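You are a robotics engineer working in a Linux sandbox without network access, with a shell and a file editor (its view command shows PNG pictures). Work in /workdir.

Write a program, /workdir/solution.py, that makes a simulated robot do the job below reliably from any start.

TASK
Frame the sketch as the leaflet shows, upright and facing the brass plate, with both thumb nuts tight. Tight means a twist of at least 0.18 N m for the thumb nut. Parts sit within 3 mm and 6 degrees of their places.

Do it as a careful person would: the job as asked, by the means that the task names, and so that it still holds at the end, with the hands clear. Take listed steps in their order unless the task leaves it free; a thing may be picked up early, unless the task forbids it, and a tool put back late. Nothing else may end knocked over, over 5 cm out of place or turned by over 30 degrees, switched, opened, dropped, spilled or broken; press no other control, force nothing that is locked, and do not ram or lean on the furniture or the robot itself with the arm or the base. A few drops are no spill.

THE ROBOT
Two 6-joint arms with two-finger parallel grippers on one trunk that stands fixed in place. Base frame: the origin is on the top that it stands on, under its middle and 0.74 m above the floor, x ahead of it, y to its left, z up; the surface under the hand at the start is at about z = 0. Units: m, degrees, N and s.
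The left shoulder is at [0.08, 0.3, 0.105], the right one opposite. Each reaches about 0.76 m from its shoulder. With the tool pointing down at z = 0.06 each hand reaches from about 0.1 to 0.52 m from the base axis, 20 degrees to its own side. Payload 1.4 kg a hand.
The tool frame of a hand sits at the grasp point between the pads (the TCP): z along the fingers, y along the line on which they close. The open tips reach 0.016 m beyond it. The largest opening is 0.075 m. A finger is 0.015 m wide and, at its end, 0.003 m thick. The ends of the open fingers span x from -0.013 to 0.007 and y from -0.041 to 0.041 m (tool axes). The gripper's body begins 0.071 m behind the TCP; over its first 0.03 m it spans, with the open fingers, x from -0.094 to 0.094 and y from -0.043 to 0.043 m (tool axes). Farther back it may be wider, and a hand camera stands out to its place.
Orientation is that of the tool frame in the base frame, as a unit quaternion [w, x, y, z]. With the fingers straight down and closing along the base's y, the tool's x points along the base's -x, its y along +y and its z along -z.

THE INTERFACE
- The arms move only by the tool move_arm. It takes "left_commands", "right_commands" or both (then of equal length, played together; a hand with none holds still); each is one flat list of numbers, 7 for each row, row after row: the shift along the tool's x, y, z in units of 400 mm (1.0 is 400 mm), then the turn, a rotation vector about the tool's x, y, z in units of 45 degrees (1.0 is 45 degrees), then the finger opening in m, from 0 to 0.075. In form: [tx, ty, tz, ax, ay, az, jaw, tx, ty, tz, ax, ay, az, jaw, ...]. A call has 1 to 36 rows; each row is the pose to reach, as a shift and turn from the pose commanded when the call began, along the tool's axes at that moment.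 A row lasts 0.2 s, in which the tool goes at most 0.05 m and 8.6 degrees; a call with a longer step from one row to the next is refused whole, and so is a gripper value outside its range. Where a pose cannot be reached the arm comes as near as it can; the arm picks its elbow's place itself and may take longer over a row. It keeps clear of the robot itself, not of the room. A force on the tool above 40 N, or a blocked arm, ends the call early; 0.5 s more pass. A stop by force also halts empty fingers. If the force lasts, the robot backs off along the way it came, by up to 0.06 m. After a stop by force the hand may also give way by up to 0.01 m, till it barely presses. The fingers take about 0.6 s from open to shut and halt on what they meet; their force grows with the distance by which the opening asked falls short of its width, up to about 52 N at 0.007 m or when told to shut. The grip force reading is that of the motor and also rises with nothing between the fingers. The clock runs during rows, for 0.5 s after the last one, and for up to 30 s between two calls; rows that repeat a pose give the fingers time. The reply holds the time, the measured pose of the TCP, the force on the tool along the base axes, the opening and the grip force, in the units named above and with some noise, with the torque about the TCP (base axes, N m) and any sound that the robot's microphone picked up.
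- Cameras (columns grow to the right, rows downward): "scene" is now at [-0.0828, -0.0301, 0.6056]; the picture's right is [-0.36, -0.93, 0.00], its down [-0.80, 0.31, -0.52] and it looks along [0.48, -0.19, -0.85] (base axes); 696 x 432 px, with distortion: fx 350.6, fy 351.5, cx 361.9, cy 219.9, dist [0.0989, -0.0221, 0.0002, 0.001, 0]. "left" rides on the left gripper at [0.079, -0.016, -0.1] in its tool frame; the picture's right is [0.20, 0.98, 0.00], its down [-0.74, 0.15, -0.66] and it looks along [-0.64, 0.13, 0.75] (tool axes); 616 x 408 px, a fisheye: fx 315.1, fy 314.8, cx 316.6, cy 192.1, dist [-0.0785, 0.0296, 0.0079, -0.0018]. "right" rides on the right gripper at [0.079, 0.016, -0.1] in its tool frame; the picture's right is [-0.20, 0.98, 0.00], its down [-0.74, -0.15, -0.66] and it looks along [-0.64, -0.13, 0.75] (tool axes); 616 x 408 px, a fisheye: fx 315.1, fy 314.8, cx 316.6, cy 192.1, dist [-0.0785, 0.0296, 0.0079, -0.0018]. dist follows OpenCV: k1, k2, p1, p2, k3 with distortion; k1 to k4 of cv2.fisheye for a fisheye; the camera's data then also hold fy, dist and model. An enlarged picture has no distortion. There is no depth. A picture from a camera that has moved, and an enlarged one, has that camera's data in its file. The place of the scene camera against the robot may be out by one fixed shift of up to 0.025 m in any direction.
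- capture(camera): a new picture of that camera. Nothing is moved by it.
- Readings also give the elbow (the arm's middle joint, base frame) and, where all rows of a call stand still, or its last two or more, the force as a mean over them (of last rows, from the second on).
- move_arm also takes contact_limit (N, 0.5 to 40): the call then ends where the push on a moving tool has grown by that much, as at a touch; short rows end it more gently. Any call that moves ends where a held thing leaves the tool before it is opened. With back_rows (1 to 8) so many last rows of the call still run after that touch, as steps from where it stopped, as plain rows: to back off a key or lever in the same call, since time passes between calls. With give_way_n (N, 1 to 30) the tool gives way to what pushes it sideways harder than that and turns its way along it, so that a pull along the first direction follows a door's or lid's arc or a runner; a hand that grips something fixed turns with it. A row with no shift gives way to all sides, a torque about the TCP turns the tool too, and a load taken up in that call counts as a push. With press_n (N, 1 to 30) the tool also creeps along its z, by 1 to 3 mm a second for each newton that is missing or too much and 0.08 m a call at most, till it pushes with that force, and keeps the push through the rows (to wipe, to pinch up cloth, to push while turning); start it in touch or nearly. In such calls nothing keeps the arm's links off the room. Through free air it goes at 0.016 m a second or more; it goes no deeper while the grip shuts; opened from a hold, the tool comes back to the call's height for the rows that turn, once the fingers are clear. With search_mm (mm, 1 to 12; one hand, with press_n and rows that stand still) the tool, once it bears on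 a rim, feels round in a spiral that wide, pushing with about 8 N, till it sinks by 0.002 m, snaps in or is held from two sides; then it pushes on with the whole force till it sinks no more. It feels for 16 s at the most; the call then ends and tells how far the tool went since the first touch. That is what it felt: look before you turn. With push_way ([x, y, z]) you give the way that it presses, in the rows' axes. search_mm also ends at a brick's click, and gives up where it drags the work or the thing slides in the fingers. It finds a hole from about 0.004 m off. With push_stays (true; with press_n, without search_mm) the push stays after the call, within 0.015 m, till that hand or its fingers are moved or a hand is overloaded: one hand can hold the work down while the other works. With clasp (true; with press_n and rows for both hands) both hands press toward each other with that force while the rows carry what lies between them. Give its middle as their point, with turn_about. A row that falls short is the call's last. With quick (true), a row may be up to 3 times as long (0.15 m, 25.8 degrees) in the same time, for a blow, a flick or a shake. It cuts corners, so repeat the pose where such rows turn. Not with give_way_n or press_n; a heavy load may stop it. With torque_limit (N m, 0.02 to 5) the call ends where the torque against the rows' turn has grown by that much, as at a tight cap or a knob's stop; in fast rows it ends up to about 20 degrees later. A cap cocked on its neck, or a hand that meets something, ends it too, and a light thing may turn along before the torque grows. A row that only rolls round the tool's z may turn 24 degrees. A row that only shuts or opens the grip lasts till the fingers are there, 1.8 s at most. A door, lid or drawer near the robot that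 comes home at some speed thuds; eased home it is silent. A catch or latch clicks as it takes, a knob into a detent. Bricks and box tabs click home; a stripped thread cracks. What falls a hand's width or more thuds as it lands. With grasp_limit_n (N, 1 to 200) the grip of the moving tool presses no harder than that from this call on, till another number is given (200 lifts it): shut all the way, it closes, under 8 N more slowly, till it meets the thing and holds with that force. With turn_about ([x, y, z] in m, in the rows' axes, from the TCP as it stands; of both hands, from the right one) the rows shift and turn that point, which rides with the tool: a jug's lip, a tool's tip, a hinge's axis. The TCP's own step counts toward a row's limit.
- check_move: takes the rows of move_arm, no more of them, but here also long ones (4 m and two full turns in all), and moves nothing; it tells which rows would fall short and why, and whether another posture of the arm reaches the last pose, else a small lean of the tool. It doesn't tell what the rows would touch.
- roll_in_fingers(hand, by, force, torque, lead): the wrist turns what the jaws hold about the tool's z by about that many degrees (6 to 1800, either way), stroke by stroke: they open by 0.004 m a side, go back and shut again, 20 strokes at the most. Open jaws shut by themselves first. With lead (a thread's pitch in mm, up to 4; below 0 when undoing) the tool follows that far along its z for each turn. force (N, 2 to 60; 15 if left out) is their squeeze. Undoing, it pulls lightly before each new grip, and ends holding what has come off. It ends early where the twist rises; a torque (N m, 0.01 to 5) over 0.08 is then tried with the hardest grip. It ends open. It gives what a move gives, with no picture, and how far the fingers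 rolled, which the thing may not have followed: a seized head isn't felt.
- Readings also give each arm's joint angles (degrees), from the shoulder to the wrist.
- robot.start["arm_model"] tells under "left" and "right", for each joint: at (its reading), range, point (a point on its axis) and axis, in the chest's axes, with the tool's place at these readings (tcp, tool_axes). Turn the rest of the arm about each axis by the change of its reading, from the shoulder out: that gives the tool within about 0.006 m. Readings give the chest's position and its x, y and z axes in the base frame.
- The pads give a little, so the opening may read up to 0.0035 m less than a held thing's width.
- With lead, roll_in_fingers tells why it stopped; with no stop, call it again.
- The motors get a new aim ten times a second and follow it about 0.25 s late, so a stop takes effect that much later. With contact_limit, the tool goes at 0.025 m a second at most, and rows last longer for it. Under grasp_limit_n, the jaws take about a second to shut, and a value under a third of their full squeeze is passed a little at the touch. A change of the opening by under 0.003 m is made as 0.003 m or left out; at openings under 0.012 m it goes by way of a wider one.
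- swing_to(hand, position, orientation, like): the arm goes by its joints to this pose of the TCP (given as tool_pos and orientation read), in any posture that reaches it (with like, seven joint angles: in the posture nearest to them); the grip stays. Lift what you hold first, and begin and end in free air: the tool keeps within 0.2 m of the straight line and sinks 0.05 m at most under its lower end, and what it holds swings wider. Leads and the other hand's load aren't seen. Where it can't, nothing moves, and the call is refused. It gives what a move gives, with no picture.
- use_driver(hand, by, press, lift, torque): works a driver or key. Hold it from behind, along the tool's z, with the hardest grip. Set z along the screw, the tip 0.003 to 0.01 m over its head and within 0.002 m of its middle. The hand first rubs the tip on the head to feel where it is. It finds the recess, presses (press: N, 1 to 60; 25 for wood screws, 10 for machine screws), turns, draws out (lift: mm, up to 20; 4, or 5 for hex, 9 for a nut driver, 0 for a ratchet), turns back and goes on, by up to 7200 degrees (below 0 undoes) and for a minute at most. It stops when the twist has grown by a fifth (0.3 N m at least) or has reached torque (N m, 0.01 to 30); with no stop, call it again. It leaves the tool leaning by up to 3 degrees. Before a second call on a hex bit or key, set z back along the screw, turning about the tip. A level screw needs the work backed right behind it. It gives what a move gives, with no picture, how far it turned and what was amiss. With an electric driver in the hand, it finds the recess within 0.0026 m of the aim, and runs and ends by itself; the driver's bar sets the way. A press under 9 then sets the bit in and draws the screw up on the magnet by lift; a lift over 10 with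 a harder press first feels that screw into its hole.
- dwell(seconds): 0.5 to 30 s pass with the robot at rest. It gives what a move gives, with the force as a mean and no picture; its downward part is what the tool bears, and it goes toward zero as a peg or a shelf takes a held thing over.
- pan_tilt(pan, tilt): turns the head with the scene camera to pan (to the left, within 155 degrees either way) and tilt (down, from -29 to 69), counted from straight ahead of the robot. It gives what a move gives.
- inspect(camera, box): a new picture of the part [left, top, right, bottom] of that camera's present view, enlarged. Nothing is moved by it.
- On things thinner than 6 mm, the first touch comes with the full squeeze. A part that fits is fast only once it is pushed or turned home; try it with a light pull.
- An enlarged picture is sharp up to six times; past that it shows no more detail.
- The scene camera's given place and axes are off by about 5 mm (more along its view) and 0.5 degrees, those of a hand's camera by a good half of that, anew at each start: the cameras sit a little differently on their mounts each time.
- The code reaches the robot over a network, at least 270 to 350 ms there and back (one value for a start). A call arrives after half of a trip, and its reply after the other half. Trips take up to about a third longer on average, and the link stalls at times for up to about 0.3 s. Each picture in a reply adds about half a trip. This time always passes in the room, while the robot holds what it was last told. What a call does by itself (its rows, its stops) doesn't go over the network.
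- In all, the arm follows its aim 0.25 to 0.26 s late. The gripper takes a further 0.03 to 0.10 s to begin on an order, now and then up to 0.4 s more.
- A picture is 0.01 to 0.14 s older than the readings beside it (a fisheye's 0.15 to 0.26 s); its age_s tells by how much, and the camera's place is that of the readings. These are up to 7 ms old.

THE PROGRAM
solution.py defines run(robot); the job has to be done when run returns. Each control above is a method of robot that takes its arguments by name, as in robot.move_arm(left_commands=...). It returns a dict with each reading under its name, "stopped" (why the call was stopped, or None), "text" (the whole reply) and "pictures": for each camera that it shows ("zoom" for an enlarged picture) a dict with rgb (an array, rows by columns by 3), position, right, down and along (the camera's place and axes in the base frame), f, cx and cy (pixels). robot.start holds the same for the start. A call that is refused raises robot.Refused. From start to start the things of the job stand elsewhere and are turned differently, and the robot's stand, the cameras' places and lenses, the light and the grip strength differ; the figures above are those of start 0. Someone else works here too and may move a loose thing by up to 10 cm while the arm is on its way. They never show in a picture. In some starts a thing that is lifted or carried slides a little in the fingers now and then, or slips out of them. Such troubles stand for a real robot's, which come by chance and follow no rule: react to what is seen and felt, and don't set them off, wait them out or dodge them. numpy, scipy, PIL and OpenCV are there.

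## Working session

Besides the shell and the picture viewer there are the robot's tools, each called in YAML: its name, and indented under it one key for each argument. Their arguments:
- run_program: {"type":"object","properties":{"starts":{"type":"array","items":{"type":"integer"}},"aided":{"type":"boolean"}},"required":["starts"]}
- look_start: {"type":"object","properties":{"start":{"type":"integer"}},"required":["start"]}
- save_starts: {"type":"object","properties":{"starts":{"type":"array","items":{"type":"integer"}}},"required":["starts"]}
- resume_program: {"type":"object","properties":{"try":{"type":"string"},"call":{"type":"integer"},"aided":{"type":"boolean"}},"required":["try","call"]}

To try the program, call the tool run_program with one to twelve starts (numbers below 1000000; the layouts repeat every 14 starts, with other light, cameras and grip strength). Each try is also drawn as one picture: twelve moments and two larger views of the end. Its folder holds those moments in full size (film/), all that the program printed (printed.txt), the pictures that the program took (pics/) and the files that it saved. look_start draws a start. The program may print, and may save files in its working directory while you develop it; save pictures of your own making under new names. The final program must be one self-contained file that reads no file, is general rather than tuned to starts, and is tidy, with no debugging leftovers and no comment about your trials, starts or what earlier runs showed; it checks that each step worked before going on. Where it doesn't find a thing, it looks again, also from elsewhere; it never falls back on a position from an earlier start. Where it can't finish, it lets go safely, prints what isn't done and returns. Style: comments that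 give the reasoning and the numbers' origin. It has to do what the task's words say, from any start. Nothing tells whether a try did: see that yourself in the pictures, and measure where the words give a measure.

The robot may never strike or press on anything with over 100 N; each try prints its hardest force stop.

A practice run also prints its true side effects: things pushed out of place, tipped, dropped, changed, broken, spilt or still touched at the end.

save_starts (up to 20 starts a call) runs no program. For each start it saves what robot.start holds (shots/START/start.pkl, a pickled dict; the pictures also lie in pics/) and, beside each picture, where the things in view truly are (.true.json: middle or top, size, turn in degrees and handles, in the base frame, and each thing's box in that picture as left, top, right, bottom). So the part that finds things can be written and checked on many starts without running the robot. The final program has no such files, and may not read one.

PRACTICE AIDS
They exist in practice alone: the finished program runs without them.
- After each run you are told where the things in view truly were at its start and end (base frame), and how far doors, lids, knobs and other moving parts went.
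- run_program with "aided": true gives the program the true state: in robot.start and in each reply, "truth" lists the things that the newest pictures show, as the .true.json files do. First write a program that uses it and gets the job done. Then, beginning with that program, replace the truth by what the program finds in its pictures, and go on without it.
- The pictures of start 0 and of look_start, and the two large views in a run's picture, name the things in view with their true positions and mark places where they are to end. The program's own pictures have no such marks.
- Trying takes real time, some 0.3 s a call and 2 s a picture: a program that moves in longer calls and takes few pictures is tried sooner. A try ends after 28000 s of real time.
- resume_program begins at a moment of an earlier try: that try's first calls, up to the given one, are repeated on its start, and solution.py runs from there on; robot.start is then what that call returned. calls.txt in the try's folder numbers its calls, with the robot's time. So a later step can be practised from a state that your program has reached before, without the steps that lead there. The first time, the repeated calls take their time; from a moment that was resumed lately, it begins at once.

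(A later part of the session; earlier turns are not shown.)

run_program:
  starts: [9,11,14,18,16,17,19,15]
  aided: true

```text
start 9: the program ran to its end; ended at 1667 s after 695 calls; force stops 0; side effects: none; picture: runs/046_start9/film.png
truly, at the start (base frame, m): frame base middle [0.098, -0.477, 0.073], turned -154.0 degrees; frame side middle [0.227, -0.316, 0.051], turned -16.0 degrees; frame side middle [0.405, -0.376, 0.051], turned 152.0 degrees; ball and cone sketch middle [0.431, -0.246, 0.053], turned -84.0 degrees; window mount middle [0.391, -0.25, 0.053], turned -84.0 degrees; acrylic pane middle [0.352, -0.254, 0.053], turned -84.0 degrees; top rail middle [0.263, -0.06, 0.007], turned 52.0 degrees; thumb nut middle [0.285, -0.249, 0.009], turned 156.0 degrees; thumb nut middle [0.284, -0.392, 0.009], turned 85.0 degrees; manikin thigh middle [0.351, 0.325, 0.05], turned -90.0 degrees; manikin chest middle [0.351, 0.21, 0.05], turned -90.0 degrees; sheet rack middle [0.389, -0.25, 0.012], turned -84.0 degrees; manikin shin middle [0.288, 0.325, 0.05], turned -90.0 degrees; manikin forearm middle [0.281, 0.247, 0.052], turned -90.0 degrees; peg board middle [0.283, 0.25, 0.021], turned -90.0 degrees; manikin forearm middle [0.281, 0.177, 0.052], turned -90.0 degrees
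truly, at the end (base frame, m): frame base middle [0.166, -0.046, 0.073], turned -129.0 degrees; frame side middle [0.214, 0.013, 0.067], turned 51.0 degrees; frame side middle [0.118, -0.105, 0.067], turned -129.0 degrees; ball and cone sketch middle [0.175, -0.053, 0.068], turned -129.0 degrees; window mount middle [0.167, -0.045, 0.068], turned -129.0 degrees; acrylic pane middle [0.157, -0.039, 0.068], turned -129.0 degrees; top rail middle [0.165, -0.045, 0.125], turned 51.0 degrees; thumb nut middle [0.116, -0.107, 0.141], turned 157.0 degrees; thumb nut middle [0.215, 0.016, 0.141], turned 121.0 degrees; manikin thigh middle [0.351, 0.325, 0.05], turned -90.0 degrees; manikin chest middle [0.351, 0.21, 0.05], turned -90.0 degrees; manikin shin middle [0.288, 0.325, 0.05], turned -90.0 degrees; manikin forearm middle [0.281, 0.247, 0.052], turned -90.0 degrees; peg board middle [0.283, 0.25, 0.021], turned -90.0 degrees; manikin forearm middle [0.281, 0.177, 0.052], turned -90.0 degrees; manikin upper arm middle [0.213, 0.213, 0.033], turned -90.0 degrees

start 11: the program ran to its end; ended at 1712 s after 862 calls; force stops 0; side effects: none; picture: runs/046_start11/film.png
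truly, at the start (base frame, m): frame base middle [0.384, -0.453, 0.073], turned -105.0 degrees; frame side middle [0.249, -0.407, 0.051], turned 87.0 degrees; frame side middle [0.171, -0.445, 0.051], turned 64.0 degrees; ball and cone sketch middle [0.415, -0.197, 0.053], turned -107.0 degrees; window mount middle [0.382, -0.186, 0.053], turned -107.0 degrees; acrylic pane middle [0.344, -0.175, 0.053], turned -107.0 degrees; top rail middle [0.131, -0.124, 0.007], turned 21.0 degrees; thumb nut middle [0.216, -0.243, 0.009], turned 114.0 degrees; thumb nut middle [0.27, -0.493, 0.009], turned 30.0 degrees; manikin thigh middle [0.351, 0.325, 0.05], turned -90.0 degrees; manikin chest middle [0.351, 0.21, 0.05], turned -90.0 degrees; manikin shin middle [0.288, 0.325, 0.05], turned -90.0 degrees; manikin forearm middle [0.281, 0.247, 0.052], turned -90.0 degrees; peg board middle [0.283, 0.25, 0.021], turned -90.0 degrees; manikin forearm middle [0.281, 0.177, 0.052], turned -90.0 degrees; manikin upper arm middle [0.213, 0.213, 0.033], turned -90.0 degrees
truly, at the end (base frame, m): frame base middle [0.261, -0.077, 0.073], turned -106.0 degrees; frame side middle [0.282, -0.004, 0.067], turned 75.0 degrees; frame side middle [0.24, -0.15, 0.067], turned -107.0 degrees; ball and cone sketch middle [0.272, -0.081, 0.068], turned -106.0 degrees; window mount middle [0.261, -0.077, 0.068], turned -106.0 degrees; acrylic pane middle [0.251, -0.074, 0.068], turned -106.0 degrees; top rail middle [0.261, -0.078, 0.125], turned 74.0 degrees; thumb nut middle [0.24, -0.153, 0.141], turned 174.0 degrees; thumb nut middle [0.283, -0.001, 0.141], turned 122.0 degrees; manikin thigh middle [0.351, 0.325, 0.05], turned -90.0 degrees; manikin chest middle [0.351, 0.21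, 0.05], turned -90.0 degrees; manikin shin middle [0.288, 0.325, 0.05], turned -90.0 degrees; manikin forearm middle [0.281, 0.247, 0.052], turned -90.0 degrees; peg board middle [0.283, 0.25, 0.021], turned -90.0 degrees; manikin forearm middle [0.281, 0.177, 0.052], turned -90.0 degrees; manikin upper arm middle [0.213, 0.213, 0.033], turned -90.0 degrees

start 14: the program ran to its end; ended at 1679 s after 816 calls; force stops 0; side effects: none; picture: runs/046_start14/film.png
truly, at the start (base frame, m): frame base middle [0.248, -0.14, 0.073], turned -89.0 degrees; frame side middle [0.163, -0.452, 0.051], turned -73.0 degrees; frame side middle [0.151, -0.144, 0.018], turned 126.0 degrees; ball and cone sketch middle [0.419, -0.072, 0.053], turned -84.0 degrees; window mount middle [0.379, -0.076, 0.053], turned -84.0 degrees; acrylic pane middle [0.34, -0.08, 0.053], turned -84.0 degrees; top rail middle [0.186, 0.103, 0.007], turned -9.0 degrees; thumb nut middle [0.113, -0.113, 0.009], turned -145.0 degrees; thumb nut middle [0.361, -0.305, 0.009], turned 15.0 degrees; manikin chest middle [0.351, 0.31, 0.05], turned -90.0 degrees; manikin forearm middle [0.281, 0.277, 0.052], turned -90.0 degrees; manikin forearm middle [0.281, 0.347, 0.052], turned -90.0 degrees; manikin thigh middle [0.351, 0.425, 0.05], turned -90.0 degrees; peg board middle [0.283, 0.35, 0.021], turned -90.0 degrees; manikin shin middle [0.288, 0.425, 0.05], turned -90.0 degrees; manikin upper arm middle [0.213, 0.313, 0.033], turned -90.0 degrees
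truly, at the end (base frame, m): frame base middle [0.202, -0.085, 0.073], turned -104.0 degrees; frame side middle [0.221, -0.012, 0.067], turned 76.0 degrees; frame side middle [0.184, -0.159, 0.067], turned -105.0 degrees; ball and cone sketch middle [0.213, -0.088, 0.068], turned -104.0 degrees; window mount middle [0.203, -0.085, 0.068], turned -104.0 degrees; acrylic pane middle [0.192, -0.083, 0.068], turned -104.0 degrees; top rail middle [0.202, -0.086, 0.125], turned 75.0 degrees; thumb nut middle [0.183, -0.162, 0.141], turned 135.0 degrees; thumb nut middle [0.222, -0.009, 0.141], turned 44.0 degrees; manikin chest middle [0.351, 0.31, 0.05], turned -90.0 degrees; manikin forearm middle [0.281, 0.277, 0.052], turned -90.0 degrees; manikin forearm middle [0.281, 0.347, 0.052], turned -90.0 degrees; manikin thigh middle [0.351, 0.425, 0.05], turned -90.0 degrees; peg board middle [0.283, 0.35, 0.021], turned -90.0 degrees; manikin shin middle [0.288, 0.425, 0.05], turned -90.0 degrees; manikin upper arm middle [0.213, 0.313, 0.033], turned -90.0 degrees

start 18: the program ran to its end; ended at 2168 s after 966 calls; force stops 0; side effects: none; picture: runs/046_start18/film.png
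truly, at the start (base frame, m): frame base middle [0.195, -0.215, 0.073], turned -91.0 degrees; frame side middle [0.004, -0.403, 0.051], turned -155.0 degrees; frame side middle [0.42, -0.218, 0.051], turned -141.0 degrees; ball and cone sketch middle [0.368, -0.342, 0.053], turned -89.0 degrees; window mount middle [0.328, -0.343, 0.053], turned -89.0 degrees; acrylic pane middle [0.288, -0.343, 0.053], turned -89.0 degrees; top rail middle [0.319, -0.024, 0.007], turned -65.0 degrees; thumb nut middle [0.282, -0.489, 0.009], turned 106.0 degrees; manikin thigh middle [0.351, 0.325, 0.05], turned -90.0 degrees; manikin chest middle [0.351, 0.21, 0.05], turned -90.0 degrees; manikin shin middle [0.288, 0.325, 0.05], turned -90.0 degrees; sheet rack middle [0.325, -0.343, 0.012], turned -89.0 degrees; manikin forearm middle [0.281, 0.247, 0.052], turned -90.0 degrees; peg board middle [0.283, 0.25, 0.021], turned -90.0 degrees; manikin forearm middle [0.281, 0.177, 0.052], turned -90.0 degrees; framing leaflet middle [0.589, -0.28, 0.133], turned -90.0 degrees
truly, at the end (base frame, m): frame base middle [0.164, -0.036, 0.073], turned -92.0 degrees; frame side middle [0.161, -0.112, 0.067], turned -92.0 degrees; frame side middle [0.167, 0.041, 0.067], turned 88.0 degrees; ball and cone sketch middle [0.175, -0.037, 0.068], turned -92.0 degrees; window mount middle [0.164, -0.036, 0.068], turned -92.0 degrees; acrylic pane middle [0.153, -0.036, 0.068], turned -92.0 degrees; top rail middle [0.164, -0.037, 0.125], turned -92.0 degrees; thumb nut middle [0.167, 0.043, 0.141], turned -171.0 degrees; thumb nut middle [0.161, -0.115, 0.141], turned -19.0 degrees; manikin thigh middle [0.351, 0.325, 0.05], turned -90.0 degrees; manikin chest middle [0.351, 0.21,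 0.05], turned -90.0 degrees; manikin shin middle [0.288, 0.325, 0.05], turned -90.0 degrees; manikin forearm middle [0.281, 0.247, 0.052], turned -90.0 degrees; peg board middle [0.283, 0.25, 0.021], turned -90.0 degrees; manikin forearm middle [0.281, 0.177, 0.052], turned -90.0 degrees; manikin upper arm middle [0.213, 0.213, 0.033], turned -90.0 degrees

start 16: the program ran to its end; ended at 1698 s after 792 calls; force stops 0; side effects: none; picture: runs/046_start16/film.png
truly, at the start (base frame, m): frame base middle [0.167, -0.143, 0.073], turned 97.0 degrees; frame side middle [0.201, -0.331, 0.051], turned 18.0 degrees; frame side middle [0.37, -0.305, 0.051], turned -101.0 degrees; ball and cone sketch middle [0.412, -0.08, 0.053], turned -99.0 degrees; window mount middle [0.372, -0.074, 0.053], turned -99.0 degrees; acrylic pane middle [0.333, -0.068, 0.053], turned -99.0 degrees; top rail middle [0.291, 0.148, 0.007], turned -23.0 degrees; thumb nut middle [0.332, -0.226, 0.009], turned 137.0 degrees; thumb nut middle [0.19, 0.019, 0.009], turned 31.0 degrees; manikin chest middle [0.351, 0.41, 0.05], turned -90.0 degrees; manikin forearm middle [0.281, 0.377, 0.052], turned -90.0 degrees; manikin forearm middle [0.281, 0.447, 0.052], turned -90.0 degrees; peg board middle [0.283, 0.45, 0.021], turned -90.0 degrees; manikin upper arm middle [0.213, 0.413, 0.033], turned -90.0 degrees; manikin thigh middle [0.351, 0.525, 0.05], turned -90.0 degrees; sheet rack middle [0.37, -0.074, 0.012], turned -99.0 degrees
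truly, at the end (base frame, m): frame base middle [0.171, -0.048, 0.073], turned -139.0 degrees; frame side middle [0.114, -0.098, 0.067], turned -140.0 degrees; frame side middle [0.229, 0.002, 0.067], turned 42.0 degrees; ball and cone sketch middle [0.178, -0.056, 0.068], turned -139.0 degrees; window mount middle [0.172, -0.048, 0.068], turned -139.0 degrees; acrylic pane middle [0.164, -0.04, 0.068], turned -139.0 degrees; top rail middle [0.171, -0.047, 0.125], turned 41.0 degrees; thumb nut middle [0.231, 0.004, 0.141], turned 130.0 degrees; thumb nut middle [0.112, -0.1, 0.141], turned -22.0 degrees; manikin shin middle [0.288, 0.525, 0.05], turned -90.0 degrees; manikin forearm middle [0.281, 0.447, 0.052], turned -90.0 degrees; manikin upper arm middle [0.213, 0.413, 0.033], turned -90.0 degrees; manikin forearm middle [0.281, 0.377, 0.052], turned -90.0 degrees; manikin thigh middle [0.351, 0.525, 0.05], turned -90.0 degrees; peg board middle [0.283, 0.45, 0.021], turned -90.0 degrees; manikin chest middle [0.351, 0.41, 0.05], turned -90.0 degrees

start 17: the program ran to its end; ended at 1699 s after 779 calls; force stops 0; side effects: none; picture: runs/046_start17/film.png
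truly, at the start (base frame, m): frame base middle [0.219, -0.157, 0.073], turned -75.0 degrees; frame side middle [0.429, -0.372, 0.051], turned 50.0 degrees; frame side middle [0.234, -0.317, 0.051], turned 170.0 degrees; ball and cone sketch middle [0.427, -0.152, 0.053], turned -67.0 degrees; window mount middle [0.39, -0.168, 0.053], turned -67.0 degrees; acrylic pane middle [0.354, -0.183, 0.053], turned -67.0 degrees; top rail middle [0.264, 0.085, 0.007], turned -29.0 degrees; thumb nut middle [0.289, -0.428, 0.009], turned -125.0 degrees; thumb nut middle [0.333, -0.363, 0.009], turned -154.0 degrees; manikin chest middle [0.351, 0.31, 0.05], turned -90.0 degrees; manikin forearm middle [0.281, 0.277, 0.052], turned -90.0 degrees; manikin forearm middle [0.281, 0.347, 0.052], turned -90.0 degrees; manikin thigh middle [0.351, 0.425, 0.05], turned -90.0 degrees; peg board middle [0.283, 0.35, 0.021], turned -90.0 degrees; manikin shin middle [0.288, 0.425, 0.05], turned -90.0 degrees; sheet rack middle [0.388, -0.169, 0.012], turned -67.0 degrees
truly, at the end (base frame, m): frame base middle [0.144, -0.033, 0.073], turned -122.0 degrees; frame side middle [0.184, 0.032, 0.067], turned 58.0 degrees; frame side middle [0.104, -0.097, 0.067], turned -121.0 degrees; ball and cone sketch middle [0.153, -0.039, 0.068], turned -122.0 degrees; window mount middle [0.144, -0.033, 0.068], turned -122.0 degrees; acrylic pane middle [0.134, -0.027, 0.068], turned -122.0 degrees; top rail middle [0.144, -0.032, 0.125], turned 58.0 degrees; thumb nut middle [0.185, 0.034, 0.141], turned -70.0 degrees; thumb nut middle [0.102, -0.1, 0.141], turned -109.0 degrees; manikin chest middle [0.351, 0.31, 0.05], turned -90.0 degrees; manikin forearm middle [0.281, 0.277, 0.052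], turned -90.0 degrees; manikin forearm middle [0.281, 0.347, 0.052], turned -90.0 degrees; manikin thigh middle [0.351, 0.425, 0.05], turned -90.0 degrees; peg board middle [0.283, 0.35, 0.021], turned -90.0 degrees; manikin shin middle [0.288, 0.425, 0.05], turned -90.0 degrees; manikin upper arm middle [0.213, 0.313, 0.033], turned -90.0 degrees

start 19: the program ran to its end; ended at 1845 s after 819 calls; force stops 0; side effects: none; picture: runs/046_start19/film.png
truly, at the start (base frame, m): frame base middle [0.241, -0.283, 0.073], turned 177.0 degrees; frame side middle [0.33, -0.489, 0.051], turned 134.0 degrees; frame side middle [0.216, -0.111, 0.051], turned 35.0 degrees; ball and cone sketch middle [0.383, -0.116, 0.053], turned -81.0 degrees; window mount middle [0.343, -0.122, 0.053], turned -81.0 degrees; acrylic pane middle [0.304, -0.129, 0.053], turned -81.0 degrees; top rail middle [0.26, 0.055, 0.007], turned 3.0 degrees; thumb nut middle [0.421, -0.37, 0.009], turned 178.0 degrees; manikin chest middle [0.351, 0.31, 0.05], turned -90.0 degrees; manikin forearm middle [0.281, 0.277, 0.052], turned -90.0 degrees; manikin forearm middle [0.281, 0.347, 0.052], turned -90.0 degrees; manikin thigh middle [0.351, 0.425, 0.05], turned -90.0 degrees; peg board middle [0.283, 0.35, 0.021], turned -90.0 degrees; manikin shin middle [0.288, 0.425, 0.05], turned -90.0 degrees; manikin upper arm middle [0.213, 0.313, 0.033], turned -90.0 degrees; sheet rack middle [0.341, -0.122, 0.012], turned -81.0 degrees
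truly, at the end (base frame, m): frame base middle [0.17, -0.052, 0.073], turned -138.0 degrees; frame side middle [0.226, -0.002, 0.067], turned 41.0 degrees; frame side middle [0.113, -0.103, 0.067], turned -137.0 degrees; ball and cone sketch middle [0.177, -0.061, 0.068], turned -138.0 degrees; window mount middle [0.17, -0.052, 0.068], turned -138.0 degrees; acrylic pane middle [0.162, -0.044, 0.068], turned -138.0 degrees; top rail middle [0.17, -0.052, 0.125], turned 42.0 degrees; thumb nut middle [0.111, -0.105, 0.141], turned -54.0 degrees; thumb nut middle [0.229, 0.0, 0.141], turned -171.0 degrees; manikin chest middle [0.351, 0.31, 0.05], turned -90.0 degrees; manikin forearm middle [0.281, 0.277, 0.052], turned -90.0 degrees; manikin forearm middle [0.281, 0.347, 0.052], turned -90.0 degrees; manikin thigh middle [0.351, 0.425, 0.05], turned -90.0 degrees; peg board middle [0.283, 0.35, 0.021], turned -90.0 degrees; manikin shin middle [0.288, 0.425, 0.05], turned -90.0 degrees; manikin upper arm middle [0.213, 0.313, 0.033], turned -90.0 degrees

start 15: the program ran to its end; ended at 1421 s after 710 calls; force stops 0; side effects: none; picture: runs/046_start15/film.png
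truly, at the start (base frame, m): frame base middle [0.252, -0.126, 0.073], turned -91.0 degrees; frame side middle [0.225, -0.462, 0.051], turned -70.0 degrees; frame side middle [0.159, -0.19, 0.051], turned 119.0 degrees; ball and cone sketch middle [0.41, -0.13, 0.053], turned -90.0 degrees; window mount middle [0.37, -0.13, 0.053], turned -90.0 degrees; acrylic pane middle [0.33, -0.13, 0.053], turned -90.0 degrees; top rail middle [0.246, 0.094, 0.007], turned 103.0 degrees; thumb nut middle [0.428, -0.281, 0.009], turned -163.0 degrees; thumb nut middle [0.285, -0.401, 0.009], turned -113.0 degrees; manikin chest middle [0.351, 0.31, 0.05], turned -90.0 degrees; manikin forearm middle [0.281, 0.277, 0.052], turned -90.0 degrees; manikin forearm middle [0.281, 0.347, 0.052], turned -90.0 degrees; sheet rack middle [0.368, -0.13, 0.012], turned -90.0 degrees; manikin thigh middle [0.351, 0.425, 0.05], turned -90.0 degrees; peg board middle [0.283, 0.35, 0.021], turned -90.0 degrees; manikin shin middle [0.288, 0.425, 0.05], turned -90.0 degrees
truly, at the end (base frame, m): frame base middle [0.245, -0.122, 0.073], turned -96.0 degrees; frame side middle [0.252, -0.047, 0.067], turned 84.0 degrees; frame side middle [0.237, -0.197, 0.067], turned -96.0 degrees; ball and cone sketch middle [0.256, -0.123, 0.068], turned -96.0 degrees; window mount middle [0.245, -0.122, 0.068], turned -96.0 degrees; acrylic pane middle [0.233, -0.121, 0.068], turned -96.0 degrees; top rail middle [0.245, -0.123, 0.125], turned 84.0 degrees; thumb nut middle [0.237, -0.201, 0.141], turned -112.0 degrees; thumb nut middle [0.253, -0.043, 0.141], turned -46.0 degrees; manikin chest middle [0.351, 0.31, 0.05], turned -90.0 degrees; manikin forearm middle [0.281, 0.277, 0.052], turned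 -90.0 degrees; manikin forearm middle [0.281, 0.347, 0.052], turned -90.0 degrees; manikin thigh middle [0.351, 0.425, 0.05], turned -90.0 degrees; peg board middle [0.283, 0.35, 0.021], turned -90.0 degrees; manikin shin middle [0.288, 0.425, 0.05], turned -90.0 degrees; manikin upper arm middle [0.213, 0.313, 0.033], turned -90.0 degrees
```

```bash
cd /workdir; dev/sm 046 150 12
```

```text
== 046_start11: 24 123 248 315 348 381 423 459 545 676 727  [860 961s] DON
      1 [860 961s] DONE
== 046_start14: 22 60 149 222 264 296 336 446 486 633 676  [814 953s] DON
      1 [814 953s] DONE
== 046_start15: 25 32 144 249 278 317 349 391 430 553 577  [708 830s] DON
      1 [708 830s] DONE
== 046_start16: 23 76 166 256 292 328 359 425 485 617 667  [791 929s] DON
      1 [791 929s] DONE
== 046_start17: 23 48 176 242 272 307 338 447 492 623 654  [778 956s] DON
      1 [82 191s] TROUBLE the side isn't where it was
      1 [778 956s] DONE
== 046_start18: 23 44 130 222 252 290 324 505 599 745 842  [965 1136s] DO
      1 [459 631s] TROUBLE the top rail doesn't go home
      1 [965 1136s] DONE
== 046_start19: 25 101 164 223 255 290 364 391 477 608 687  [817 1033s] DO
      1 [817 1033s] DONE
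== 046_start9: 41 92 145 182 218 250 283 325 375 523 556  [693 956s] DON
      1 [693 956s] DONE
```

```bash
cd /workdir && ls && ls dev src && wc -l src/*.py && cat dev/build.py && cat dev/harness.py
```

```text
dev
pics
runs
shots
solution.py
src
start0
dev:
__pycache__
b1.py
b2.py
build.py
cand.py
ctl.py
d1.py
d2.py
dbg.py
dry.py
dryall
ed.py
f1.py
f2.py
f3.py
f4.py
f5.py
f6.py
geo.py
harness.py
k1.py
k2.py
k3.py
l
layouts.pkl
ll
m1.py
m2.py
m3.py
main.py
main_old.py
map.py
n1.py
n2.py
n3.py
n3own.py
n4.py
n5.py
n6.py
n7.py
plan.py
plan2.py
plan3.py
plan4.py
resid.py
rob.py
s1.py
s2.py
s3.py
s4.py
sm
t1.py
t10.py
t11.py
t12.py
t2.py
t3.py
t4.py
t5.py
t6.py
t7.py
t8.py
t9.py
trk.py
v
viz.py
wrap.py

src:
00_head.py
10_geometry.py
20_shapes.py
30_belief.py
40_pictures.py
50_arm.py
60_scene.py
70_plans.py
80_handling.py
90_job.py
    12 src/00_head.py
   151 src/10_geometry.py
   192 src/20_shapes.py
   169 src/30_belief.py
   270 src/40_pictures.py
   231 src/50_arm.py
   224 src/60_scene.py
   308 src/70_plans.py
   329 src/80_handling.py
   338 src/90_job.py
  2224 total
import glob,sys
code='\n\n'.join(open(f).read().rstrip('\n')+'\n' for f in sorted(glob.glob('/workdir/src/*.py')))
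open('/workdir/dev/main.py','w').write(code)
if 'final' in sys.argv: open('/workdir/solution.py','w').write(code)
"""dev wrapper: logs to log.txt, saves overlays, checkpoints"""
import sys,pickle,time,os,traceback
sys.path.insert(0,'/workdir/dev')
import main; from main import *; from dbg import overlay
np.set_printoptions(suppress=True,linewidth=200,precision=2)
class St: calls=0; t0=time.time(); pics=0; truth={}; f=None; n=0; sim=0
def log(*a):
    if St.f is None: St.f=open('log.txt','a')
    print('[%d %.0fs]'%(St.calls,time.time()-St.t0),*a,file=St.f,flush=True)
main.log=log; main.print=lambda *a:None
class Rob:
    def __init__(s,r): s.r=r; s.start=r.start; s.Refused=r.Refused
    def __getattr__(s,n):
        if n.startswith('__') or n=='r': raise AttributeError(n)
        def f(**k):
            o=getattr(s.r,n)(**k); St.calls+=1
            if o.get('truth'): St.truth=o['truth']
            if n not in('capture','inspect','check_move'):
                t=o['text']
                if o.get('stopped') or n not in('move_arm',) or 'sound' in t or 'out of reach' in t or 'hear' in t: log(n,'|',o.get('stopped'),'|',' ; '.join(l for l in t.split('\n') if not l.startswith(('left_','right_','chest','head','time')))[:400])
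            return o
        return f
    def __reduce__(s): return (int,())
def fmt(M):
    d=unstep(M); return '%s %s'%(np.round(d[:3]/MM,1),np.round(d[3:]/DEG,1))
main.fmt=fmt
def save(m,tag):
    os.makedirs('ov',exist_ok=True); St.n+=1
    cv2.imwrite('ov/%04d_%02d_%s.jpg'%(St.calls,St.n%100,tag.replace(' ','')),overlay(m)[:,:,::-1],[1,88])
_bm=main.best_match; _me=Scene.measure; _cf=Scene.confirm
def bm(p,sh,M,S,h):
    m=_bm(p,sh,M,S,h); St.m=m; St.M=M; St.h=h
    if m is not None: St.all.append(m)
    with open('cases.pkl','ab') as f: pickle.dump(dict(call=St.calls,lens={k:v for k,v in p.data.items() if k!='rgb'},colour=p.camera.table_colour,name=St.name,M=M,S=S,cells=[c.cell_contents for c in h.__closure__]),f)
    return m
St.all=[]; main.best_match=bm
def me(s,pic,part):
    St.all=[]; St.name=part.name; r=_me(s,pic,part); m=St.m
    if len(St.all)>1: log('   WIDER',pic.camera.name,part.name,['q%.2f n%d'%(a.quality,len(a.points)) for a in St.all])
    if m is None: log('   see',pic.camera.name,part.name,'-')
    else: log('   see',pic.camera.name,part.name,r,'n%d q%.2f s%.0f c%.2f'%(len(m.points),m.quality,m.surprise,m.colour_share(St.h)),fmt(inv(St.M)@m.M)); save(m,pic.camera.name+'_'+part.name)
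    return r
def cf(s,part,spot,rest,cam):
    St.all=[]; St.name=part.name; r=_cf(s,part,spot,rest,cam); A=sorted(St.all,key=lambda m:-m.explained*(1+m.marks_seen()))
    log('  confirm',cam.name,part.name,r,fmt(spot),'rests',len(rest),' '.join('e%.0f/q%.2f/s%.0f/c%.2f'%(m.explained,m.quality,m.surprise,m.colour_share(St.h)) for m in A[:4]))
    if A: save(A[0],'cf_'+cam.name+'_'+part.name)
    return r
Scene.measure=me; Scene.confirm=cf
def checkpoint(job,name):
    with open('ck_%d_%s.pkl'%(St.calls,name),'wb') as f: pickle.dump((St.calls,job),f)
    log('CHECKPOINT',name)
main.checkpoint=checkpoint
def restore(path,robot):
    St.calls,job=pickle.load(open(path,'rb')); r=Rob(robot)
    job.robot=job.arm.robot=job.idle_arm.robot=r
    return job
def report(job):
    for p in job.loose+job.sheets:
        if p.found: M=p.pose; log('   at',p.name,np.round(apply(M,[p.shape.size*EZ/2])[0]/MM,1),'yaw %.1f'%(heading(M[:3,0])/DEG),'up',np.round(M[2,:3],2))
        else: log('   MISSING',p.name)
    t=job.arm.tool; x=job.belief.x; log('   cal',x[t.offset]/DEG,x[t.sag]/DEG,x[t.foot]/spread(1,1),x[job.arm.camera.block]/spread(1,1),x[job.head.block]/spread(1,1))
def refresh(job):
    """give a restored job the present shapes and grips"""
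    class R: start=pickle.load(open('/workdir/shots/0/start.pkl','rb'))
    new=type(job)(R)
    for a,b in zip(job.loose+job.sheets,new.loose+new.sheets):
        for k,v in b.__dict__.items():
            if k in('shape','grips','lift','mass','rock') or k not in a.__dict__: setattr(a,k,v)
    for a,b in((job,new),(job.arm,new.arm),(job.idle_arm,new.arm)):
        for k,v in b.__dict__.items():
            if k not in a.__dict__: setattr(a,k,v)
    return job
_rs=restore
def restore(path,robot):
    j=_rs(path,robot); j.__class__=getattr(main,'Framer',Handler); return refresh(j)
def drive(robot,ck=None,upto=99,pre=None):
    if ck: j=restore('/workdir/runs/'+ck,robot)
    else:
        j=Framer(Rob(robot)); j.look_round(); j.done=0; report(j); checkpoint(j,'survey')
    if pre: pre(j)
    try:
        for i,(name,*st) in enumerate(j.steps()):
            if j.done<=i<upto:
                log('STEP',name); j.attempt(*st); j.done=i+1; checkpoint(j,'s%d'%j.done)
        log('DONE')
    except Unfinished as e: log('UNFINISHED',e)
    except Exception: log('CRASH',traceback.format_exc())
    if upto==99:
        try: j.withdraw()
        except Exception: log('CRASH',traceback.format_exc())
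    return j
```

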